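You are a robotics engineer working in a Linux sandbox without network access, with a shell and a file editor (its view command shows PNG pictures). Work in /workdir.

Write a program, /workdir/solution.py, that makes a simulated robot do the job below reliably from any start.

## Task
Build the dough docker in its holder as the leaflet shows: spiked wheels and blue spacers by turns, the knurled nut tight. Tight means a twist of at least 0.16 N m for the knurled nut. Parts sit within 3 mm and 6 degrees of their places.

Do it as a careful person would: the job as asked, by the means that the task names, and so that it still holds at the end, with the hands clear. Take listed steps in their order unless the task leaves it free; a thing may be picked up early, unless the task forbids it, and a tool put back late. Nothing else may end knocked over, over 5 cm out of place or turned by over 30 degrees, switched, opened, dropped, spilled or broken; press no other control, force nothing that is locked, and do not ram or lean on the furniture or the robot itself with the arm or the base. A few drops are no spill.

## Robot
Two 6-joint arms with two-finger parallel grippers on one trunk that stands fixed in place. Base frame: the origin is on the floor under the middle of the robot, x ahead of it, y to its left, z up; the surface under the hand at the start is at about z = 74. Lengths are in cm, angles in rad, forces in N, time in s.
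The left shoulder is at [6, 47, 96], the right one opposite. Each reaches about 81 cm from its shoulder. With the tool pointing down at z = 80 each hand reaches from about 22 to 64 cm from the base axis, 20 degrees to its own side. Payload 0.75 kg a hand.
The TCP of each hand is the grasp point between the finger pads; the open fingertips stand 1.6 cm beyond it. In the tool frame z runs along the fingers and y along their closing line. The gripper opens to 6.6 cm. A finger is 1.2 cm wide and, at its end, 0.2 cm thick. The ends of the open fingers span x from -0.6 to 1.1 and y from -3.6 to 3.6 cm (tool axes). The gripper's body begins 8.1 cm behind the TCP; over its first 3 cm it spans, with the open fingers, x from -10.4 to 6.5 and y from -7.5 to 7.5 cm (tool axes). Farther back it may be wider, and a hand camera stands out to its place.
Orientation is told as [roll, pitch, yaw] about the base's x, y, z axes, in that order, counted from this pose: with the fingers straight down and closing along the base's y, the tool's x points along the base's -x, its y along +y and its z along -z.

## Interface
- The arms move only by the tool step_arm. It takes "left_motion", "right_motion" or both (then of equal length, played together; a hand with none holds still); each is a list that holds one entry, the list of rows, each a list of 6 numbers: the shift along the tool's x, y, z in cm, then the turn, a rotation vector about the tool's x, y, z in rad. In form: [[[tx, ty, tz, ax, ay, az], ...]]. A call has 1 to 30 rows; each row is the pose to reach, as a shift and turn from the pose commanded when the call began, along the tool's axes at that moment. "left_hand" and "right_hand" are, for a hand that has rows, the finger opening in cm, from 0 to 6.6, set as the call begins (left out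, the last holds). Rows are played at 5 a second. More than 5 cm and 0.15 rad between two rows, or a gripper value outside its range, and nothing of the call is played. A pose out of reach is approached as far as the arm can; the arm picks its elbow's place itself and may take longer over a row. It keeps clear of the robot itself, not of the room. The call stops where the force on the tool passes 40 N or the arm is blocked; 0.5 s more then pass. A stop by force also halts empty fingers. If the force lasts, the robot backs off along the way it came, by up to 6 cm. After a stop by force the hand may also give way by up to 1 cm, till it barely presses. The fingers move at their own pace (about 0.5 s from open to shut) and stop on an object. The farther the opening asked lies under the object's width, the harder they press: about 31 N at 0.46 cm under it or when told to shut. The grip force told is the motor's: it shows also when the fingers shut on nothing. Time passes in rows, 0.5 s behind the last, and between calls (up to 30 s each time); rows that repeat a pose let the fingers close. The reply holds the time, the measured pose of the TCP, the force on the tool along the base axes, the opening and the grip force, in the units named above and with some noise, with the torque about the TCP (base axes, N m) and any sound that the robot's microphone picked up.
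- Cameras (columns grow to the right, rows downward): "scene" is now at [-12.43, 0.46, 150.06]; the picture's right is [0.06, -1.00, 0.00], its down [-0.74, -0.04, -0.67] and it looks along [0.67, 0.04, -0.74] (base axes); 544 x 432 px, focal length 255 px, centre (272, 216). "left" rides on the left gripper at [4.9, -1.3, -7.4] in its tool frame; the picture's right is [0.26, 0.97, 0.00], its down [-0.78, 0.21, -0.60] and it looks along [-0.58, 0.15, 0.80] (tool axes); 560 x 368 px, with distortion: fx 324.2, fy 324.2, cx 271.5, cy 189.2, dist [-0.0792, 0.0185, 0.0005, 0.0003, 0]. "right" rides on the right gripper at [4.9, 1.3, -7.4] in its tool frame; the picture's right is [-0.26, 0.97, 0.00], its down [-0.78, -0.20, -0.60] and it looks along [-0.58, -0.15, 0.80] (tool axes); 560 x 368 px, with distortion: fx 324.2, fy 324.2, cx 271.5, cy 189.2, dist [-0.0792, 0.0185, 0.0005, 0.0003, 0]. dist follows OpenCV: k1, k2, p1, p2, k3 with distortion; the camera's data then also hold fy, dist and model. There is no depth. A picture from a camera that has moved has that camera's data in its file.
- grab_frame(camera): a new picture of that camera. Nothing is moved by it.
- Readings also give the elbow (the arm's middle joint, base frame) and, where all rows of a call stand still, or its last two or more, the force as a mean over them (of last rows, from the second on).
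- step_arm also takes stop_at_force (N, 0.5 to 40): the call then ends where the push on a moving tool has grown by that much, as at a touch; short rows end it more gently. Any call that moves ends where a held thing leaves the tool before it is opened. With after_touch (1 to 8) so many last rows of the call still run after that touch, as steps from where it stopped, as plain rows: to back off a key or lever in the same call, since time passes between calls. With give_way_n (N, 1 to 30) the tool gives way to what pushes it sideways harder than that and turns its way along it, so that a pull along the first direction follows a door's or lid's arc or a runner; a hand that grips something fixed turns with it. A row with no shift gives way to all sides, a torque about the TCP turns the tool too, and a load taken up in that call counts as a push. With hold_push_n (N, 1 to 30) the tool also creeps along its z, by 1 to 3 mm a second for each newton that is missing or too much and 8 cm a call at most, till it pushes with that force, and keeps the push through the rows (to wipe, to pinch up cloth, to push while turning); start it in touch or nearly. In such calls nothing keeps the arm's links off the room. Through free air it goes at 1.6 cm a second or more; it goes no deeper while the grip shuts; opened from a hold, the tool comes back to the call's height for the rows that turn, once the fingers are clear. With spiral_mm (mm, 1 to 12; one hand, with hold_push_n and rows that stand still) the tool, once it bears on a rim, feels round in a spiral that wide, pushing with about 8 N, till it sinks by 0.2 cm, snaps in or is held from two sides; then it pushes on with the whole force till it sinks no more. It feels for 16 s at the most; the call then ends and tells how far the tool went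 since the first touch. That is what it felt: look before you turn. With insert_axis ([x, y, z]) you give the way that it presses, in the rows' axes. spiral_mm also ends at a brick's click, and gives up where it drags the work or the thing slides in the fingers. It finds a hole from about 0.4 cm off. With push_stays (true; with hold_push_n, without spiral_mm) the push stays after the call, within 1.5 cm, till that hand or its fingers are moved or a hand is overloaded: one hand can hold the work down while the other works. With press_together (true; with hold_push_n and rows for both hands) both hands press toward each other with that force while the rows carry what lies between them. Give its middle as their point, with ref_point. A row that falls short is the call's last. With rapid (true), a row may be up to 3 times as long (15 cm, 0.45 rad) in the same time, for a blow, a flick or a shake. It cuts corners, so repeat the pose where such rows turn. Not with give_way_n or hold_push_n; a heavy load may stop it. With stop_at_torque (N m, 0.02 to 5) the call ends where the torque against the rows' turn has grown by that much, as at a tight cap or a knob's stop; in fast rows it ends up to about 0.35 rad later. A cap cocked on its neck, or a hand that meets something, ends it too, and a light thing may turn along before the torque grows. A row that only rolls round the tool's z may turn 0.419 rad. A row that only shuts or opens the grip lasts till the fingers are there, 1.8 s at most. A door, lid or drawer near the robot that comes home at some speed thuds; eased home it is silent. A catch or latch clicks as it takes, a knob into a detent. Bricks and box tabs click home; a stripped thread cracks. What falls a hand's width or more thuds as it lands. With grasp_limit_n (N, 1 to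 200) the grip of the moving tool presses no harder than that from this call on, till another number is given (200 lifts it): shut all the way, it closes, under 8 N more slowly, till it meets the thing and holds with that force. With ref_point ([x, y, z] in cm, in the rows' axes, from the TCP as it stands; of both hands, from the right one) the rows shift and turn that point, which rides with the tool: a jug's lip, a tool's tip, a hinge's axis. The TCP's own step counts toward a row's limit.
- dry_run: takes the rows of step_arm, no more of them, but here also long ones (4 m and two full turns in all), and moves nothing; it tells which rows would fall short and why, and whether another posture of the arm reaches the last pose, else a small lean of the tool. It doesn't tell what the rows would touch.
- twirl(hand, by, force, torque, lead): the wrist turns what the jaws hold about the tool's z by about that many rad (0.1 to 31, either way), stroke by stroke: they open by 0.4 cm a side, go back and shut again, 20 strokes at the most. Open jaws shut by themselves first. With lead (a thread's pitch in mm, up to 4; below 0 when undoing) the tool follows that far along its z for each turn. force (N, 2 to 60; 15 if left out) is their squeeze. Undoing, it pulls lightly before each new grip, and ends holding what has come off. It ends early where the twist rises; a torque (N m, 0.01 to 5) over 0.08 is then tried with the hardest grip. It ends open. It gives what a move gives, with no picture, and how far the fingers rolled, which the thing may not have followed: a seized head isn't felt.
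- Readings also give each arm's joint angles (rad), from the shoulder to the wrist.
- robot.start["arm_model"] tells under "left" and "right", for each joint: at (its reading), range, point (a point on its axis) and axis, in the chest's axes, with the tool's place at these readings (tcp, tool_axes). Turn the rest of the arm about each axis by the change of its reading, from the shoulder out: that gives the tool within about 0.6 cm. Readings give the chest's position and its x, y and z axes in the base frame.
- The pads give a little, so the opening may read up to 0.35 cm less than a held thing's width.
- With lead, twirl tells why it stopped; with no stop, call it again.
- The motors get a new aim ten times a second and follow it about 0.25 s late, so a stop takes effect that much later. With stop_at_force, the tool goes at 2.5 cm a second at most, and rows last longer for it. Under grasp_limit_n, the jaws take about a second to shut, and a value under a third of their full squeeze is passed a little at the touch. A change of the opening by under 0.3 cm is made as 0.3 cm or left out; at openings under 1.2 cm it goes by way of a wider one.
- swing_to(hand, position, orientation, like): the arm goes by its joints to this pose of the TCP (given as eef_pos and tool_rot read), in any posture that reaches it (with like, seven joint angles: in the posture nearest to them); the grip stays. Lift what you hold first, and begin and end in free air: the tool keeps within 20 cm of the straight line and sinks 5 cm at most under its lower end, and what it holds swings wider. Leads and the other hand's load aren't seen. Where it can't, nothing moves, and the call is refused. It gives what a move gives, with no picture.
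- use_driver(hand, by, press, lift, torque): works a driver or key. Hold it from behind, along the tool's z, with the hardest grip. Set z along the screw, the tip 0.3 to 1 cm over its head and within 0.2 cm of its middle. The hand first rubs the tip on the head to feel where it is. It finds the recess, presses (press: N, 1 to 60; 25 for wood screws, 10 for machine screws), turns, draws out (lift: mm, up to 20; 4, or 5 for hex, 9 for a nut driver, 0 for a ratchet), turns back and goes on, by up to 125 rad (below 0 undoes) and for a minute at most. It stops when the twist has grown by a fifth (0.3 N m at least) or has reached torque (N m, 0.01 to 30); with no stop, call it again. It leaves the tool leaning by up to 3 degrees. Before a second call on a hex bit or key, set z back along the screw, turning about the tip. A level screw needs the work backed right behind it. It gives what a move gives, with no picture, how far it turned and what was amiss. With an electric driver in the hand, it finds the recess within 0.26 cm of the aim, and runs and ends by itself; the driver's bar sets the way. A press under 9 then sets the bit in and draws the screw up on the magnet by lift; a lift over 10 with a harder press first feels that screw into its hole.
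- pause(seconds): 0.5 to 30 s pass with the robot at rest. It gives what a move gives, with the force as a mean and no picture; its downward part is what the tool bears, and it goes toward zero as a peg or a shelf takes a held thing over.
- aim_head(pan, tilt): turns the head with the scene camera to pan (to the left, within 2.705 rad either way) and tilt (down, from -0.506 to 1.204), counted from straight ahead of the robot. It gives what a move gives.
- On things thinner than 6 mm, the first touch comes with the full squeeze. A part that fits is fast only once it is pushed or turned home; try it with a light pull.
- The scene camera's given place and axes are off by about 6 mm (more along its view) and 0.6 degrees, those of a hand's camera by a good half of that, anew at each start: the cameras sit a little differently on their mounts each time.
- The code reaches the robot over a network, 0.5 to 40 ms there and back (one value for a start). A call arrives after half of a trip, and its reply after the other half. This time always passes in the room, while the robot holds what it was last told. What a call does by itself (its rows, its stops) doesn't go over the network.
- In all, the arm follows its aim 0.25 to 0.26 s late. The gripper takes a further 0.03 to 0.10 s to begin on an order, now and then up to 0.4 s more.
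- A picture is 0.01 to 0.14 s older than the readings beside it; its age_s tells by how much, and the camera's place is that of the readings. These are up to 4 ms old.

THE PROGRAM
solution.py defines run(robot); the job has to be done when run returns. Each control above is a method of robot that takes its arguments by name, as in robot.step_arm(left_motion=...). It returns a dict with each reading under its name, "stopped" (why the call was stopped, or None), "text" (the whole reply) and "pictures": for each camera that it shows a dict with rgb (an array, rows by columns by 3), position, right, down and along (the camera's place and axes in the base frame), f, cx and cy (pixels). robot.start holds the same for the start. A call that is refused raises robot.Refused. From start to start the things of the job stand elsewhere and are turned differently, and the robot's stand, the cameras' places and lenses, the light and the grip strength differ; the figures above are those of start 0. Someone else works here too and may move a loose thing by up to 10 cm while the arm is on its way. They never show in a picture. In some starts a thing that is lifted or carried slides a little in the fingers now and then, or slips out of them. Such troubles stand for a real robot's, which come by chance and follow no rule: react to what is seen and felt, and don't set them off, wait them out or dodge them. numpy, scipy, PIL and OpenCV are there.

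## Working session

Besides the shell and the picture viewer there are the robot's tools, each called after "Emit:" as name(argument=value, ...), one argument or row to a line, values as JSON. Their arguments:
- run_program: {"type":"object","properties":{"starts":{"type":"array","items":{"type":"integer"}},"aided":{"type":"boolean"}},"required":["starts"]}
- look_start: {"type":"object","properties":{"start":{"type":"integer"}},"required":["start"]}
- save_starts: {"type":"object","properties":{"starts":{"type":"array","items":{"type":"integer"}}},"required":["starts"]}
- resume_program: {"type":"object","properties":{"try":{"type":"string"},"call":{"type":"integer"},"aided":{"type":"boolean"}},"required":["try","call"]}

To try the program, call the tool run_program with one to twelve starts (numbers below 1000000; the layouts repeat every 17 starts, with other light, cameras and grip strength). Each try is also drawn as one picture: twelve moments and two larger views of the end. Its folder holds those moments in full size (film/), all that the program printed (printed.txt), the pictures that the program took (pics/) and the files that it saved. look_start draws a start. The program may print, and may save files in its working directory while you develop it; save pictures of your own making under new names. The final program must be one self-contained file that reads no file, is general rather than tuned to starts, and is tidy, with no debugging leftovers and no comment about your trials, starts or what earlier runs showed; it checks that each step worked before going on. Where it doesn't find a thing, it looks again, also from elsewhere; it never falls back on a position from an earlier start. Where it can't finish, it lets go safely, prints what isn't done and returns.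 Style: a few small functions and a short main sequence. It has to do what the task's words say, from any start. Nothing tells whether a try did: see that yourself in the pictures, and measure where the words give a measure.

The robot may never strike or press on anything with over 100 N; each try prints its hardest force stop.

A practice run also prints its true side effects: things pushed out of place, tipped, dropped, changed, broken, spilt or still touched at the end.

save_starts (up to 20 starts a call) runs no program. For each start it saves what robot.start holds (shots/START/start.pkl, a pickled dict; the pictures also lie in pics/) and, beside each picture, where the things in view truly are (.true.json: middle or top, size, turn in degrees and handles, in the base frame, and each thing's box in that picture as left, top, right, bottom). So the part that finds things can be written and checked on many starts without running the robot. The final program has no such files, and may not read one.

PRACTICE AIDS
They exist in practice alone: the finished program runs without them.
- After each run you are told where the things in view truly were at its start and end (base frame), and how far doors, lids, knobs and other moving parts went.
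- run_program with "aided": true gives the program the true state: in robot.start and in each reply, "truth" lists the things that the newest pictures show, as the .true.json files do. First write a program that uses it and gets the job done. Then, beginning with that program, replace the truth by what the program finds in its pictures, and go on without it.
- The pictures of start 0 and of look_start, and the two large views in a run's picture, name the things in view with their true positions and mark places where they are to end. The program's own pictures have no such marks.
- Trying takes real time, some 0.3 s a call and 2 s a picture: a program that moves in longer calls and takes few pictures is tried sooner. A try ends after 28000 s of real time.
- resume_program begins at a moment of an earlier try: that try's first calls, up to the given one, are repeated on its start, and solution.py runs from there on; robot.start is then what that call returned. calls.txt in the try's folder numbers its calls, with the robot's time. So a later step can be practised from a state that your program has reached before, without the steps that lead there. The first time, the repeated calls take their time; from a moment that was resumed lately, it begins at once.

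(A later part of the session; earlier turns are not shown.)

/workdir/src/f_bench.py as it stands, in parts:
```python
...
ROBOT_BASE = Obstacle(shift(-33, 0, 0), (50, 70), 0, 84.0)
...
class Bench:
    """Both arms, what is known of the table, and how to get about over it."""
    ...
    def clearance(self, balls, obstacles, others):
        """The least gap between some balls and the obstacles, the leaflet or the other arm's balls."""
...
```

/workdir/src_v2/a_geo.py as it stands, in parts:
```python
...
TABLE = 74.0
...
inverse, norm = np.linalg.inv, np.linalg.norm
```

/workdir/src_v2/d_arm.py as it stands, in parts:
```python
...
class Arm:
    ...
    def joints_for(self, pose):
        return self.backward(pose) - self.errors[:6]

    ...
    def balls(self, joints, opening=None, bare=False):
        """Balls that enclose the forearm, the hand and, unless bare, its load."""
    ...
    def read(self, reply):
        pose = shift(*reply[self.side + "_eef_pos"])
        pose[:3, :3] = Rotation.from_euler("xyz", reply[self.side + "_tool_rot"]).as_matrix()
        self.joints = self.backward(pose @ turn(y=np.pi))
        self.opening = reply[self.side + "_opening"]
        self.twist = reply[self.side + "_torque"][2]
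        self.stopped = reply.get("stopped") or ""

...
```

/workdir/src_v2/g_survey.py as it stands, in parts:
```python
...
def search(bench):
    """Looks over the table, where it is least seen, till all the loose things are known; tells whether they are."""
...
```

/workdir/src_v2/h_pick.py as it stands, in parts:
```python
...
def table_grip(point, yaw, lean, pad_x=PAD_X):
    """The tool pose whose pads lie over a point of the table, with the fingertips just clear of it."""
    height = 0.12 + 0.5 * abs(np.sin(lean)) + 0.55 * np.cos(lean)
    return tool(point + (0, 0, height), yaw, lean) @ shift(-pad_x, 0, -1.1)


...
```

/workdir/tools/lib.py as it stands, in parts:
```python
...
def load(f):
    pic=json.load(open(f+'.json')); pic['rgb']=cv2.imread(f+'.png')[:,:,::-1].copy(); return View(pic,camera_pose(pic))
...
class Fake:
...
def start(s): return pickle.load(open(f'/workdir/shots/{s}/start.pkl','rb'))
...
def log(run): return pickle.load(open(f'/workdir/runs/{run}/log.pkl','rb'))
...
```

```bash
cd /workdir; cat > tools/t8.py <<'E'
exec(open('/workdir/tools/lib.py').read())
import re
out=pickle.load(open('runs/037_start4/dry.pkl','rb')); b=Bench(Fake(start(4))); rows={}
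far=np.array([[0,0,500,1.]])
for side,y,lean,yaw,xs,t in out:
    m=re.search(r'\(row (\d+): ([^;]*);',t); arm=getattr(b,side)
    if not m: k=30; why='ok'
    else: k=int(m.group(1))-1; why=m.group(2)
    if k==0 or ('body' not in why and why!='ok'): s=f'{np.degrees(yaw):.0f}:({k} {why[:8]})'
    else:
        x=xs[min(k,29)]+.25; p=table_grip(np.array([x,y,TABLE]),yaw,lean)
        B=arm.balls(arm.joints_for(p),6.6)
        s=f'{np.degrees(yaw):.0f}:{x:.1f}/{b.clearance(B,[ROBOT_BASE],far):.1f}'
    rows.setdefault((side,lean),[]).append(s)
for k,v in rows.items(): print(k,' '.join(v))
L=log('035_start1'); 
for e in L:
    if e[0]=='call' and e[1] in (604,605): print(e[4]['left_eef_pos'],e[4]['left_tool_rot'],e[4]['left_joint angles'])
E
python3 tools/t8.py
```

```text
('left', -0.3) 0:(0 joint 6 ) 30:20.8/0.2 60:22.8/-0.1 90:24.8/-0.0 120:25.2/-0.2 150:25.2/-0.6 180:25.8/-0.5 210:24.2/-1.6 240:25.2/-0.2 270:24.8/-0.0 330:(0 joint 6 )
('left', 0) 0:20.2/0.2 30:22.8/0.5 60:23.8/-0.3 90:23.2/-1.4 120:23.2/-0.5 150:22.2/-1.2 180:22.2/-1.3 210:22.2/-1.2 240:23.2/-0.5 270:23.2/-1.3 330:(0 joint 6 )
('left', 0.2) 0:27.8/-1.5 30:24.2/-1.5 60:25.2/-0.6 90:24.8/-0.0 120:22.8/-0.2 150:21.2/-0.2 180:18.2/-1.1 210:21.2/-0.2 240:22.8/-0.2 270:24.8/-0.0 300:(10 joint 6 ) 330:(0 joint 6 )
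('left', 0.45) 0:(0 the arm ) 30:(0 the arm ) 60:26.8/-1.0 90:24.8/-0.2 120:22.2/0.1 150:19.8/0.3 180:17.2/-0.6 210:19.8/0.3 240:22.2/0.1 270:24.8/-0.1 330:(0 joint 6 )
('left', 0.65) 0:(0 the arm ) 30:(0 the arm ) 60:27.8/-0.6 90:24.8/-0.1 120:21.2/-0.5 150:19.2/-0.1 180:16.8/-0.9 210:19.2/-0.1 240:21.2/-0.5 270:24.8/-0.1 300:27.8/-0.6 330:(0 joint 6 )
('right', -0.3) 0:18.2/0.2 30:(0 joint 6 ) 90:24.8/-0.0 120:25.2/-0.2 150:24.2/-1.6 180:25.8/-0.5 210:25.2/-0.6 240:25.2/-0.2 270:24.8/-0.0 300:22.8/-0.1 330:21.2/0.7
('right', 0) 0:20.2/0.2 30:(0 joint 6 ) 90:23.2/-1.4 120:23.8/-0.1 150:22.2/-1.2 180:22.2/-1.3 210:22.2/-1.2 240:23.8/-0.1 270:23.2/-1.3 300:23.8/-0.3 330:22.8/0.5
('right', 0.2) 0:21.2/-1.5 30:(0 joint 6 ) 60:(10 joint 6 ) 90:24.8/-0.0 120:22.8/-0.2 150:21.2/-0.2 180:18.2/-1.1 210:21.2/-0.2 240:22.8/-0.2 270:24.8/-0.0 300:25.8/-0.2 330:24.2/-1.5
('right', 0.45) 0:(0 the arm ) 30:(0 joint 6 ) 90:24.8/-0.2 120:22.2/0.1 150:19.8/0.3 180:17.2/-0.6 210:19.8/0.3 240:22.2/0.1 270:24.8/-0.1 300:26.8/-1.0 330:(0 the arm )
('right', 0.65) 0:(0 the arm ) 30:(0 joint 6 ) 60:27.8/-0.6 90:24.8/-0.1 120:21.8/0.0 150:19.2/-0.1 180:17.2/-0.4 210:19.2/-0.1 240:21.8/0.0 270:24.8/-0.1 300:27.8/-0.6 330:(0 the arm )
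[21.83, 12.13, 78.43] [0.019, 0.007, -2.88] [1.147, 0.429, 0.0, 1.984, -0.005, 0.707, -1.73]
[21.75, 12.13, 78.28] [0.017, 0.003, -2.878] [1.147, 0.435, 0.0, 1.984, -0.003, 0.705, -1.73]
```

```bash
cd /workdir; cat > tools/moves.py <<'E'
import sys,pickle,numpy as np
for run in sys.argv[1:]:
    L=pickle.load(open(f'/workdir/runs/{run}/log.pkl','rb')); last=None
    for e in L:
        if e[0]=='call':
            t=[(x['centre'],x['yaw']) for x in e[4].get('truth',[]) if 'holder' in x['name']]
            if t and (last is None or np.linalg.norm(np.array(t[0][0])-last[0])>.5): print(run,e[1],e[2],e[4]['clock'],t,e[4]['left_eef_pos'],e[4]['right_eef_pos']); last=t[0]
E
python3 tools/moves.py 035_start11 035_start2 032_start2 035_start7 035_start1; python3 - <<'E'
import pickle
L=pickle.load(open('/workdir/runs/035_start11/log.pkl','rb'))
for e in L:
    if e[0]=='call' and 190<=e[1]<=199: print(e[1],e[2],e[4]['clock'],e[4]['left_eef_pos'],e[4]['left_contact_force'],e[4]['right_eef_pos'],e[4]['right_contact_force'],e[4]['text'][:100] if e[4].get('stopped') else '')
E
```

```text
035_start11 1 step_arm 2.8 [([51.3, -1.0, 79.4], 112.0)] [37.07, 26.68, 106.87] [33.57, -42.02, 100.58]
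035_start11 28 step_arm 71.0 [([50.9, 2.2, 79.4], 117.0)] [33.76, 42.57, 101.0] [54.4, -5.13, 77.83]
035_start11 29 step_arm 74.4 [([50.0, 3.2, 79.4], 116.0)] [33.75, 42.58, 101.0] [53.5, -3.97, 77.93]
035_start11 56 step_arm 133.8 [([45.8, 7.8, 79.4], 114.0)] [33.93, 41.89, 100.98] [49.24, 1.47, 77.62]
035_start11 57 step_arm 136.3 [([45.9, 8.3, 79.4], 116.0)] [33.91, 41.9, 100.98] [49.52, 2.09, 77.71]
035_start11 58 step_arm 139.5 [([43.1, 11.5, 80.0], 115.0)] [33.89, 41.92, 100.97] [46.66, 5.04, 78.99]
035_start11 59 step_arm 140.7 [([42.9, 11.4, 79.4], 115.0)] [33.89, 41.92, 100.97] [46.5, 5.14, 78.07]
035_start11 73 step_arm 177.8 [([39.5, 17.2, 79.4], 108.0)] [40.93, 8.85, 77.54] [34.1, -41.53, 101.47]
035_start11 74 step_arm 179.6 [([40.6, 17.2, 79.4], 112.0)] [42.67, 9.08, 77.7] [34.09, -41.54, 101.47]
035_start11 75 step_arm 181.3 [([41.3, 16.4, 79.4], 113.0)] [43.53, 8.28, 77.78] [34.08, -41.54, 101.47]
035_start11 115 step_arm 267.7 [([44.5, 10.9, 79.4], 112.0)] [42.26, 12.55, 91.99] [33.72, -41.56, 100.68]
035_start11 209 step_arm 470.9 [([43.4, 12.0, 79.4], 110.0)] [33.7, 42.3, 101.95] [45.84, 4.81, 77.73]
035_start11 210 step_arm 474.2 [([42.7, 13.4, 79.4], 110.0)] [33.69, 42.31, 101.96] [45.23, 6.29, 77.85]
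035_start11 211 step_arm 477.8 [([41.7, 14.5, 79.4], 109.0)] [33.68, 42.32, 101.96] [44.02, 7.29, 77.94]
035_start2 1 step_arm 3.1 [([38.0, 1.0, 79.4], -90.0)] [37.93, 25.01, 106.52] [33.89, -41.96, 100.68]
032_start2 1 step_arm 3.0 [([38.0, 1.0, 79.4], -90.0)] [37.93, 25.01, 106.52] [33.89, -42.08, 100.75]
035_start7 1 step_arm 2.4 [([44.3, -0.9, 79.4], -94.0)] [39.1, 21.44, 99.78] [34.0, -41.82, 100.94]
035_start1 1 step_arm 1.8 [([38.9, -4.6, 79.4], 100.0)] [34.26, 8.52, 101.79] [34.19, -41.94, 100.85]
035_start1 46 step_arm 107.4 [([37.5, 1.5, 79.5], 102.0)] [34.47, 41.81, 100.86] [39.18, -5.66, 77.92]
035_start1 47 step_arm 109.3 [([37.2, 2.0, 79.4], 101.0)] [34.47, 41.83, 100.87] [38.75, -5.16, 77.88]
035_start1 60 step_arm 141.6 [([34.5, 7.1, 79.4], 100.0)] [34.49, 41.86, 101.05] [36.21, 0.03, 77.21]
035_start1 61 step_arm 143.7 [([34.0, 7.8, 79.4], 99.0)] [34.49, 41.86, 101.05] [35.48, 0.65, 77.31]
190 step_arm 426.3 [33.4, -10.26, 96.75] [-0.5, 2.1, 0.4] [29.55, -17.9, 92.29] [0.0, -1.6, -1.1] 
191 step_arm 427.9 [33.41, -10.25, 96.7] [-0.8, 1.2, -1.1] [29.54, -17.84, 92.44] [-0.7, -0.7, -0.2] 
192 step_arm 429.4 [33.4, -10.25, 96.69] [-1.5, 1.2, 0.0] [32.59, -20.51, 94.61] [-2.2, -1.6, 0.2] 
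193 step_arm 431.0 [33.4, -10.25, 96.66] [-0.9, 1.8, 0.1] [35.66, -23.25, 96.38] [-2.9, -1.2, -0.1] 
194 step_arm 433.6 [33.42, -10.25, 96.6] [-0.2, 1.4, 0.5] [33.95, -41.2, 100.79] [3.0, 0.7, 0.0] 
195 step_arm 435.2 [33.11, -7.2, 93.0] [-0.5, 1.1, 0.1] [33.94, -41.29, 100.76] [2.1, 0.7, 0.7] 
196 step_arm 441.9 [43.5, 7.67, 93.9] [6.2, -5.6, 0.5] [33.89, -41.33, 100.74] [1.3, 0.7, 0.6] 
197 step_arm 443.8 [44.15, 9.15, 92.89] [4.0, -3.8, 0.0] [33.88, -41.34, 100.73] [1.7, 0.0, -0.3] Traceback (most recent call last):
  File "<stdin>", line 4, in <module>
KeyError: 'clock'
```

```bash
cd /workdir && ls && wc -l src/*.py && cat tools/build.py && cat dev/harness.py
```

```text
dev
pics
runs
shots
solution.py
src
src_old
src_v1
src_v2
start0
tools
v
   86 src/a_geo.py
   96 src/b_models.py
  128 src/c_view.py
  204 src/d_arm.py
   69 src/e_maps.py
  285 src/f_bench.py
   94 src/g_survey.py
  114 src/h_pick.py
   99 src/i_holder.py
   43 src/j_tip.py
  126 src/k_frame.py
   67 src/l_thread.py
   75 src/m_nut.py
   54 src/n_main.py
 1540 total
import sys,glob,base64
src=''.join(open(f).read() for f in sorted(glob.glob('/workdir/src/[a-y]_*.py')))
if len(sys.argv)>1:
    cp=base64.b64encode(open(sys.argv[2],'rb').read()).decode() if len(sys.argv)>2 else ''
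    src+=open('/workdir/dev/harness.py').read()+f'\nCHECKPOINT={cp!r}\n'+open(f'/workdir/dev/{sys.argv[1]}.py').read()
compile(src,'solution.py','exec'); open('/workdir/solution.py','w').write(src); print('built',len(src.split('\n')),'lines')

# ================================================================ development harness
import pickle, io, base64, time, traceback, zlib, sys
np.set_printoptions(precision=2,suppress=True,linewidth=170)
LOG=[]; DEV=dict(n=0,truth=[],clock=0,bench=None)
class Proxy:
    def __init__(s,robot): s.robot=robot; s.start=robot.start; s.Refused=robot.Refused; DEV['truth']=robot.start.get('truth',[])
    def __getattr__(s,name):
        f=getattr(s.robot,name)
        def call(**k):
            r=f(**k); DEV['n']+=1; DEV['clock']=r.get('clock',DEV['clock']); DEV['reply']=r; DEV['truth']=r.get('truth',DEV['truth'])
            for p in r.get('pictures',{}).values(): p['n']=DEV['n']; p['cam']=k.get('camera')
            LOG.append(('call',DEV['n'],name,k,{a:b for a,b in r.items() if a!='pictures'}))
            if r.get('stopped') or 'out of reach' in r['text'] or 'sound' in r['text'].lower(): say('  !!',name,r.get('stopped'),[l[:160] for l in r['text'].split('\n') if 'reach' in l or 'sound' in l.lower()])
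            return r
        return call
def say(*a): print(f"[{DEV['n']} {DEV['clock']:.0f}s]",*a)
def true(name,near=None):
    T=[t for t in DEV['truth'] if name in t['name']]
    if near is not None: T.sort(key=lambda t:norm(np.array(t['centre'][:2])-np.array(near)[:2]))
    return T
def brief(t): return t['name'].split()[-1],t['centre'],t['yaw'],t['tilt']
_fit=View.fit
def fit_logged(s,solids,guess,spread,*a,**k):
    f=_fit(s,solids,guess,spread,*a,**k)
    LOG.append(('fit',s.picture.get('n'),s.picture.get('cam'),s.pose.copy(),zlib.compress(s.hidden.tobytes()),[tuple(x) for x in solids],guess,f.pose,f.support,next(n for n in (sys._getframe(k).f_code.co_name for k in (1,2,3,4,5,6,7)) if n not in ('seek','<listcomp>','<genexpr>','best_of','fit_logged'))))
    return f
View.fit=fit_logged
_look=Arm.look
def look_logged(s):
    v=_look(s); LOG.append(('look',v.picture['n'],s.side,s.joints.copy(),s.opening,v.pose.copy(),s.pose,{k:x for k,x in v.picture.items() if k!='rgb'},DEV['truth'])); return v
Arm.look=look_logged
def _shared(): return dict(HOLDER=HOLDER,WHEEL=WHEEL,SPACER=SPACER,NUT=NUT,F0=LYING_FRAMES[0],F1=LYING_FRAMES[1],FRAME=FRAME)
def freeze(o):
    if isinstance(o,Proxy): return ('@','robot')
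    for k,v in _shared().items():
        if o is v: return ('@',k)
    if isinstance(o,tuple) and hasattr(o,'_fields'): return ('@nt',type(o).__name__,[freeze(x) for x in o])
    if isinstance(o,Arm): return ('@',o.side)
    if isinstance(o,Thing): return ('@nt','Thing',[freeze(o.kind),o.pose])
    if isinstance(o,list): return [freeze(x) for x in o]
    return o
def thaw(o,env):
    if isinstance(o,tuple) and len(o) and isinstance(o[0],str) and o[0]=='@': return env[o[1]]
    if isinstance(o,tuple) and len(o) and isinstance(o[0],str) and o[0]=='@nt': return globals()[o[1]](*[thaw(x,env) for x in o[2]])
    if isinstance(o,list): return [thaw(x,env) for x in o]
    return o
def mark(b,label,**extra):
    fz=lambda d:{k:freeze(v) for k,v in d.items() if k!='reply'}
    open(f"cp_{DEV['n']}.bin",'wb').write(zlib.compress(pickle.dumps((DEV['n'],fz(b.__dict__),fz(b.left.__dict__),fz(b.right.__dict__),fz(extra)))))
    say('== mark',label)
def restore(robot,blob):
    n,B,L,R,extra=pickle.loads(zlib.decompress(blob)); DEV['n']=n
    b=Bench.__new__(Bench); env=dict(_shared(),robot=robot,left=Arm.__new__(Arm),right=Arm.__new__(Arm))
    for o,d in ((b,B),(env['left'],L),(env['right'],R)): o.__dict__.update({k:thaw(v,env) for k,v in d.items()})
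    b.left.errors=b.state[:12]; b.right.errors=b.state[12:24]
    if robot is not None and 'left_eef_pos' in robot.start:
        for a in b.arms: a.read(robot.start)
    DEV.update({k:thaw(v,env) for k,v in extra.items()})
    return b
import functools
def trace(name,after=None,before=None,cls=None):
    f=getattr(cls,name) if cls else globals()[name]
    @functools.wraps(f)
    def g(*a,**k):
        if before: say(name,*before(*a,**k))
        r=f(*a,**k)
        if after:
            try: say(' ',name,*after(r,*a,**k))
            except Exception as e: say(' ',name,'trace error',repr(e))
        return r
    setattr(cls,name,g) if cls else globals().__setitem__(name,g)
def tr(name,near=None):
    T=true(name,near)
    if near is not None and len(near)>2: T.sort(key=lambda t:norm(np.array(t['centre'])-near))
    return brief(T[0])[1:] if T else None
def force(arm): return DEV['reply'].get(arm.side+'_contact_force')
def hp(b): return b.holder.pose[:2,3],round(np.degrees(heading(b.holder.pose)),1),'true',tr('holder')
def sup(k=1):
    best={}
    for e in LOG[::-1]:
        if e[0]=='look': break
        if e[0]=='fit': best[len(e[5])]=max(best.get(len(e[5]),0),round(float(e[8]),2))
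    return best
def lean(p): return round(float(np.arccos(-p[2,2])*np.sign(p[2,0])),2)
def traces():
    trace('calibrate',lambda r,b,a,n:(a.side,*hp(b)))
    trace('locate_holder',lambda r,b:hp(b))
    trace('learn_from_holder',lambda r,b,a,v:(r,sup()),cls=Bench)
    trace('search',lambda r,b:(r,dict(Counter(t.kind.name for t in b.things))))
    trace('measure',lambda r,b,a,t:(a.side,'lean',lean(a.pose),r.kind.name,r.pose[:3,3],'moved',round(norm(r.pose[:2,3]-t.pose[:2,3]),1),'true',tr(r.kind.name,r.pose[:2,3])))
    trace('shut_on',lambda r,a,w,**k:(w,a.opening,DEV['reply'][a.side+'_gripper_force']))
    trace('follow',lambda r,a,*x,**k:(r,a.pose[:3,3],force(a)),cls=Arm) if 0 else 0
    trace('land',lambda r,a,g:(round(r,2),(a.pose-g)[:3,3],force(a)),cls=Arm)
    trace('put_down',lambda r,b,*a:(b.things[-1].pose[:2,3],))
    trace('plan_pull',lambda r,b,t:(r[0],[(x.kind.name,x.pose[:2,3]) for x in r[2]]))
    trace('pull',lambda r,b,w:hp(b),lambda b,w:(w,*hp(b)))
    trace('hand_over',lambda r,b,g:(lean(b.other(g).pose),apply(b.other(g).pose@b.other(g).held.pose,(9.1,0,-8)),tr('frame')))
    trace('find_tip',lambda r,v,g,h:(r[0],'off',r[0]-g,'score',round(float(r[1]),2)))
    trace('sight_frame',lambda r,b,w:(sup(),step_between(r[1]@shift(z=FOOT),w.pose@r[0]@shift(z=FOOT))*(1,1,1,57.3,57.3,57.3),'in hand',step_between(w.held.pose@PINCH,r[0]@PINCH)*(1,1,1,57.3,57.3,57.3),'seat',r[1][:3,3],tr('frame')))
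    trace('bring_over',lambda r,b,a:(a.side,lean(a.pose),sup(),a.held.pose[:3,3],tr(a.held.kind.name,(a.pose@a.held.pose)[:3,3]),tr('frame')))
    trace('tops_stack',lambda r,b,v,k,h:(r,round(float(np.mean(sample(v.colour,v.project(apply(b.seat,ring(0.8,h)))[None])[0,:,2]>0.4)),2),tr(k.name,apply(b.seat,(0,0,h-.6)))))
    trace('sight_nut',lambda r,b,a,g,h:(sup(),r,tr('nut'),tr('frame')))
    trace('twist_home',lambda r,a,run:(r,run,[e[4][a.side+'_torque'][2] for e in LOG[-26:] if e[0]=='call' and len(e[3].get(a.side+'_motion',[[]])[0])==2]))
    trace('roll',lambda r,a,x,*o,**k:(r,a.twist,a.pose[:3,3],force(a)),cls=Arm)
    def marked(name):
        f=globals()[name]
        def g(b,*a): r=f(b,*a); mark(b,name,step=1); return r
        globals()[name]=g
    marked('bring_holder'); marked('hand_over')
    _sink=Arm.sink
    def sink(a,g):
        r=_sink(a,g)
        if sys._getframe(1).f_code.co_name!='land': say('    sink',round(r,2),(a.pose-g)[:3,3],force(a),tr('frame') if a.held and a.held.kind is FRAME else '')
        return r
    Arm.sink=sink
    _pr=print
    def pr(*a,**k):
        if a and a[0]=='Setback:':
            e=a[1]; say('SETBACK',e,'@','>'.join(f.name for f in traceback.extract_tb(e.__traceback__) if f.name!='g')); DEV['setbacks']=DEV.get('setbacks',0)+1
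            if DEV['setbacks']>=DEV.get('limit',5): raise KeyError('too many setbacks')
        else: _pr(*a,**k)
    globals()['print']=pr
def steps(b,first=None,last=99):
    for k,(name,step) in list(enumerate(STEPS))[DEV.get('step',0) if first is None else first:last+1]:
        attempt(b,step); mark(b,name,step=k+1)
    clear_hands(b)
def run(robot):
    traces(); robot=Proxy(robot); t=time.time()
    try:
        b=restore(robot,base64.b64decode(CHECKPOINT)) if CHECKPOINT else Bench(robot)
        DEV['bench']=b; experiment(b)
    except Exception: traceback.print_exc(file=sys.stdout)
    say('end; real',round(time.time()-t),'cpu',round(time.process_time()))
    pickle.dump(LOG,open('log.pkl','wb'))
```

```bash
cd /workdir && cat src/a_geo.py src/b_models.py src/c_view.py
```

```text
"""Builds the dough docker in its holder: the frame, wheels and spacers by turns, the nut.

Lengths are in cm, angles in rad, and a pose is a 4 x 4 matrix in the base frame.
"""
from collections import Counter, namedtuple
from contextlib import suppress

import cv2
import numpy as np
from scipy.spatial.transform import Rotation

TABLE = 74.0


class Unfinished(Exception):
    """A step could not be done."""


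# ---------------------------------------------------------------- poses and shapes

def shift(x=0.0, y=0.0, z=0.0):
    pose = np.eye(4)
    pose[:3, 3] = x, y, z
    return pose


def turn(x=0.0, y=0.0, z=0.0):
    pose = np.eye(4)
    pose[:3, :3] = cv2.Rodrigues(np.array([x, y, z], float))[0]
    return pose


def moved(step):
    """The pose of a shift and a rotation vector, given as six numbers."""
    return shift(*step[:3]) @ turn(*step[3:6])


def step_between(start, end):
    """The shift and rotation vector that lead from one pose to another, in the first's axes."""
    pose = inverse(start) @ end
    return np.r_[pose[:3, 3], Rotation.from_matrix(pose[:3, :3]).as_rotvec()]


def apply(pose, points):
    return np.asarray(points, float) @ pose[:3, :3].T + pose[:3, 3]


def lifted(pose, height):
    return shift(z=height) @ pose


def heading(pose):
    return np.arctan2(pose[1, 0], pose[0, 0])


def upright(point, yaw=0.0):
    return shift(*point) @ turn(z=yaw)


def tool(point, yaw, lean=0.0):
    """A tool pose with a level closing line; the fingers lean toward the camera's side, yaw."""
    return upright(point, yaw) @ turn(y=-lean) @ turn(x=np.pi)


def line(start, end, pitch=1.5):
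    """The poses on the straight way from start to end."""
    step = step_between(start, end)
    count = int(max(norm(step[:3]) / pitch, norm(step[3:]) / 0.1)) + 1
    return [start @ moved(step * k / count) for k in range(1, count + 1)]


def ring(radius, z, count=32):
    angles = np.arange(count) * 2 * np.pi / count
    return np.c_[radius * np.cos(angles), radius * np.sin(angles), np.full(count, z)]


def lathed(*profile, count=32):
    """The corners of a round body about z, from (radius, z) pairs."""
    return np.vstack([ring(radius, z, count) for radius, z in profile])


def block(xs, ys, zs):
    return np.array([(x, y, z) for x in xs for y in ys for z in zs], float)


inverse, norm = np.linalg.inv, np.linalg.norm


# ---------------------------------------------------------------- the things

# A solid is convex. Its edge lists the changes of (light, green, blue) of which one is met on
# leaving it, each scaled to 1; against numbers the solids behind that edge, 0 for none.
Solid = namedtuple("Solid", "corners edge against", defaults=(None, (0,)))
# A kind of thing: its solids, its patches of colour from above, the turns in which it is sought,
# its radius and thickness if it is round, and the frame's own pose if it is a lying frame.
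Kind = namedtuple("Kind", "name solids patches turns radius thickness lying", defaults=(0, 0, None))
# Something that stands in a hand's way: a rectangle grown by a radius, up to a height.
Obstacle = namedtuple("Obstacle", "pose half radius top")


class Thing:
    def __init__(self, kind, pose):
        self.kind, self.pose = kind, pose


def placed(pose, solids):
    return [solid._replace(corners=apply(pose, solid.corners)) for solid in solids]


TO_GREEN, TO_LIGHT, TO_DARK, FROM_BLUE = [(0, 25, 0)], [(5, 0, 0)], [(-5, 0, 0)], [(0, 0, -5)]
TO_ANY = TO_GREEN + TO_LIGHT + TO_DARK
DARK, STEEL, CREAM, BLUE, WOOD = range(5)
ALONG_X = turn(y=np.pi / 2)

SOCKET, RING_TOP, RING_RADIUS = shift(-7.5, 0, 0), 2.6, 1.8
PLATE = block((-12.5, 12.5), (-5, 5), (0.2, 0.95))
HOLDER = Kind("holder", [
    Solid(PLATE, TO_GREEN),
    Solid(apply(SOCKET, ring(RING_RADIUS, RING_TOP)), TO_DARK, (0, 1)),
    Solid(apply(SOCKET, ring(0.845, RING_TOP)), TO_LIGHT, (2,)),
    Solid(block((6, 8.44), (-2.19, 2.19), (1, 10.7)), TO_GREEN),
], {DARK: [PLATE]}, np.radians(range(0, 180, 3)))

# The frame's origin is its threaded tip; z runs up the axle and x along the handle.
FOOT, COLLAR, THREAD, WIRE_X, HANDLE_Z = -16.0, -12.6, -1.4, 5.0, -7.12
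SEAT = SOCKET @ shift(z=17.2)


def frame_solids(edge, girth=1.0):
    """The steel rods, which seem thinner where their sides mirror the table, then the handle."""
    handle = shift(z=HANDLE_Z) @ ALONG_X
    rods = [(np.eye(4), 0.8, FOOT + 0.05, -14.6), (shift(z=-13.62) @ ALONG_X, 0.37, 1, WIRE_X - 0.9),
            (np.eye(4), 1.1, -14.6, COLLAR - 0.08), (shift(WIRE_X), 0.37, -12.7, HANDLE_Z - 0.9),
            (handle, 0.37, WIRE_X + 0.9, 8), (np.eye(4), 0.5, COLLAR, THREAD), (np.eye(4), 0.39, THREAD, -0.05)]
    return ([Solid(apply(pose, lathed((radius * girth, start), (radius * girth, end))), edge)
             for pose, radius, start, end in rods]
            + [Solid(apply(handle, lathed((0.9, 8.03), (1.31, 9.3), (1.31, 18.6), (0.9, 19.2))), [(0, 0, 3)])])


def lying_frame(side):
    """The frame lying on one side or the other, about its middle."""
    lying = shift(-8, -8 * side, 1.48) @ turn(x=side * (np.pi / 2 - 0.025))
    solids = [solid._replace(edge=TO_GREEN) for solid in placed(lying, frame_solids(None, 0.85))]
    patches = {STEEL: [solid.corners for solid in solids[:-1]], WOOD: [solids[-1].corners]}
    return Kind("frame", solids, patches, np.radians(range(0, 360, 4)), lying=lying)


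FRAME, LYING_FRAMES = Kind("frame", frame_solids(TO_ANY), {}, []), [lying_frame(1), lying_frame(-1)]
PINCH = shift(z=-2.3)  # where fingers hold the axle, and about which point it is seen from above
FRAME_FROM_ABOVE = placed(inverse(PINCH), [
    *frame_solids(None)[3:5], frame_solids(None)[1], Solid(ring(1.1, COLLAR), TO_DARK + TO_GREEN),
    *frame_solids(None)[5:], Solid(ring(0.29, 0), TO_LIGHT + TO_GREEN, (0, 6))])
FRAME_BALLS = np.array([(0, 0, z, 1.2) for z in range(-15, 0, 3)] + [(4.5, 0, -13, 1.2)]
                       + [(x, 0, HANDLE_Z, 1.7) for x in range(6, 20, 3)])

SPIKES = [apply(shift(z=0.7) @ turn(z=k * np.pi / 6) @ ALONG_X, lathed((0.28, 1.8), (0.135, 2.78), count=8))
          for k in range(12)]
WHEEL = Kind("wheel", [Solid(spike, TO_GREEN + TO_DARK) for spike in SPIKES] + [
    Solid(lathed((1.8, 0.35), (1.8, 1.05)), TO_GREEN + TO_DARK),
    Solid(ring(0.54, 1.4), TO_LIGHT + TO_DARK, (13,)),
], {CREAM: SPIKES + [ring(1.8, 0)]}, np.radians(range(0, 30, 6)), 2.8, 1.4)
SPACER = Kind("spacer", [
    Solid(lathed((1.0, 0), (1.0, 1.0)), FROM_BLUE),
    Solid(ring(0.55, 1.0), TO_LIGHT + TO_DARK, (1,)),
], {BLUE: [ring(1.0, 0)]}, [0.0], 1.0, 1.0)
NUT = Kind("nut", [
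    Solid(ring(1.3, 1.5), TO_GREEN + TO_DARK),
    Solid(ring(0.415, 1.5), TO_LIGHT + TO_DARK, (1,)),
], {STEEL: [ring(1.3, 0)]}, [0.0], 1.35, 1.5)
STACK = [WHEEL, SPACER] * 4 + [WHEEL]
ORDER = [FRAME, *STACK, NUT]

TIP = block((-0.2, 0.8), (0, 0.17), (1.65,))
KNUCKLE = np.array([(-1.47, 0.35, -2), (1.6, 0.35, -2), (-1.47, 1.78, -2), (1.5, 1.78, -2)])


def finger_solids(opening):
    """The ends of the two fingers, then the rest of them, in the tool's axes."""
    middle = (TIP.mean(0) + 3 * KNUCKLE) / 4 + (TIP[[0, 2, 1, 3]] - TIP.mean(0)) / 4
    pieces = [(np.r_[TIP, middle], TO_LIGHT), (np.r_[middle, block((-3.2, 2.6), (0.5, 3.6), (-5.5,))], None)]
    return [Solid((corners + (0, opening / 2, 0)) * (1, side, 1), edge)
            for corners, edge in pieces for side in (1, -1)]


# ---------------------------------------------------------------- pictures

Fit = namedtuple("Fit", "pose support covariance")


def sample(image, pixels):
    pixels = pixels.astype(np.float32)
    return cv2.remap(image, pixels[..., 0], pixels[..., 1], cv2.INTER_LINEAR)


def best_of(fits):
    return max(fits, key=lambda fit: fit.support, default=Fit(None, 0.0, None))


def camera_pose(picture):
    pose = shift(*picture["position"])
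    axes = np.c_[picture["right"], picture["down"], picture["along"]]
    pose[:3, :3] = Rotation.from_matrix(axes).as_matrix()
    return pose


class View:
    """A picture, its camera's pose, and the pixels that are hidden by known things."""

    def __init__(self, picture, pose):
        self.picture, self.pose = picture, pose
        self.rgb = cv2.GaussianBlur(picture["rgb"].astype(np.float32), (0, 0), 0.7)
        red, green, blue = cv2.split(np.log(cv2.GaussianBlur(self.rgb, (0, 0), 0.7) + 6))
        self.colour = np.dstack([(red + green + blue) / 3, green - (red + blue) / 2, blue - red])
        self.hidden = np.ones(red.shape, np.uint8)
        self.hidden[3:-3, 3:-3] = 0

    def project(self, points):
        local = apply(inverse(self.pose), points)
        flat = np.clip(local[..., :2] / np.maximum(local[..., 2:], 0.5), -2, 2)
        k1, k2 = self.picture.get("dist", (0, 0))[:2]
        square = (flat ** 2).sum(-1, keepdims=True)
        flat = flat * (1 + k1 * square + k2 * square ** 2)
        return flat * self.picture["f"] + (self.picture["cx"], self.picture["cy"])

    def outline(self, corners):
        """Points along the outline of a convex body, their pixels and the outward normals."""
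        local = apply(inverse(self.pose), corners)
        flat = local[:, :2] / np.maximum(local[:, 2:], 0.5) * self.picture["f"]
        hull = cv2.convexHull(flat.astype(np.float32), returnPoints=False)[:, 0]
        hull = np.r_[hull, hull[0]]
        along = np.r_[0, np.cumsum(norm(np.diff(flat[hull], axis=0), axis=1))]
        stops = np.linspace(0, along[-1], int(np.clip(along[-1] / 3, 12, 250)), endpoint=False)
        points, ahead = (np.array([np.interp(stops + extra, along, column)
                                   for column in corners[hull].T]).T for extra in (0.3, 0.4))
        pixels = self.project(points)
        tangents = self.project(ahead) - pixels
        return points, pixels, tangents[:, ::-1] * (1, -1) / (norm(tangents, axis=1)[:, None] + 1e-9)

    def hide(self, solids, pose, margin=4):
        for solid in solids:
            pixels = self.outline(apply(pose, solid.corners))[1].astype(np.int32)
            cv2.fillPoly(self.hidden, [pixels], 1)
            cv2.polylines(self.hidden, [pixels], True, 1, 2 * margin + 1)

    def edges(self, solids, pose, span):
        """Seeks each solid's outline within span pixels of where the pose puts it.

        Gives the points sought, the pixels found, the normals, and which were found.
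        """
        outlines = [self.outline(apply(pose, solid.corners)) for solid in solids]
        labels = np.zeros_like(self.hidden)
        for number, (_, pixels, _) in enumerate(outlines, 1):
            cv2.fillPoly(labels, [np.round(pixels).astype(np.int32)], number)
        labels[self.hidden > 0] = 255
        offsets = np.arange(-span - 2, span + 2.1, 0.5)
        results = []
        for number, (solid, (points, pixels, normals)) in enumerate(zip(solids, outlines), 1):
            outside, inside = (labels[tuple(np.clip(np.round(pixels + side * normals).astype(int)[:, ::-1],
                                                    0, np.array(labels.shape) - 1).T)] for side in (2.5, -2))
            keep = np.isin(outside, solid.against) & (inside <= number)
            if solid.edge is None or not keep.any():
                continue
            probes = pixels[keep, None] + offsets[:, None] * normals[keep, None]
            rgb, colour = sample(self.rgb, probes), sample(self.colour, probes)
            slope = norm(rgb[:, 6:-2] - rgb[:, 2:-6], axis=2)
            change = (colour[:, 8:] - colour[:, :-8]) @ np.transpose(solid.edge)
            match = np.clip(change.max(2), 0, 1) * (sample(self.hidden, probes)[:, 4:-4] == 0)
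            peak = (slope[:, 1:-1] >= slope[:, :-2]) & (slope[:, 1:-1] > slope[:, 2:])
            score = peak * (match * np.sqrt(slope) * np.exp(-(offsets[4:-4] / span) ** 2))[:, 1:-1]
            rows, best = np.arange(len(score)), score.argmax(1) + 1
            before, at, after = (slope[rows, best + k] for k in (-1, 0, 1))
            found = offsets[best + 4] + np.clip((after - before) / (8 * at - 4 * before - 4 * after + 1e-6), -0.5, 0.5)
            results.append((points[keep], pixels[keep] + found[:, None] * normals[keep], normals[keep],
                            (match[rows, best] > 0.5) & (score.max(1) > 0)))
        return [np.concatenate(part) for part in zip(*results)]

    def fit(self, solids, guess, spread, spans=(8, 5, 3, 2)):
        """Moves the guessed pose, within about spread, till the solids' outlines lie on edges.

        The support is the share of the visible outline that then has an edge within a pixel.
        A seventh unknown takes up the blur, which puts all edges a little out or in.
        """
        state, stiffness = np.zeros(7), np.diag(1 / np.r_[spread, 0.4] ** 2)
        for span in spans:
            pose = guess @ moved(state)
            found = self.edges(solids, pose, span)
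            if not found or found[3].sum() < 10:
                return Fit(guess, 0.0, None)
            points, pixels, normals, good = found
            points = apply(inverse(pose), points)

            def misses(state):
                projected = self.project(apply(guess @ moved(state), points))
                return ((projected - pixels) * normals).sum(1) + state[6]

            for scale in (span / 2, span / 3, span / 4):
                miss = misses(state)
                slopes = np.array([misses(state + 1e-5 * unit) - miss for unit in np.eye(7)]) / 1e-5
                weighted = slopes * good / (1 + (miss / scale) ** 2) ** 2
                covariance = inverse(weighted @ slopes.T + stiffness)
                state = state - covariance @ (weighted @ miss + stiffness @ state)
        return Fit(guess @ moved(state), np.mean(good & (abs(misses(state)) < 1)), covariance[:6, :6])

    def seek(self, solids, guess, spread, reach, spans=(12, 8, 5, 3, 2)):
        """As fit, but unless that is plainly right, also from starts up to reach across the picture."""
        fits, steps = [self.fit(solids, guess, spread, spans)], np.linspace(-reach, reach, 5)
        if fits[0].support < 0.8:
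            starts = block(steps, steps, [0]) @ self.pose[:3, :3].T
            fits += [self.fit(solids, shift(*start) @ guess, spread, spans) for start in starts]
        return best_of(fits)
```

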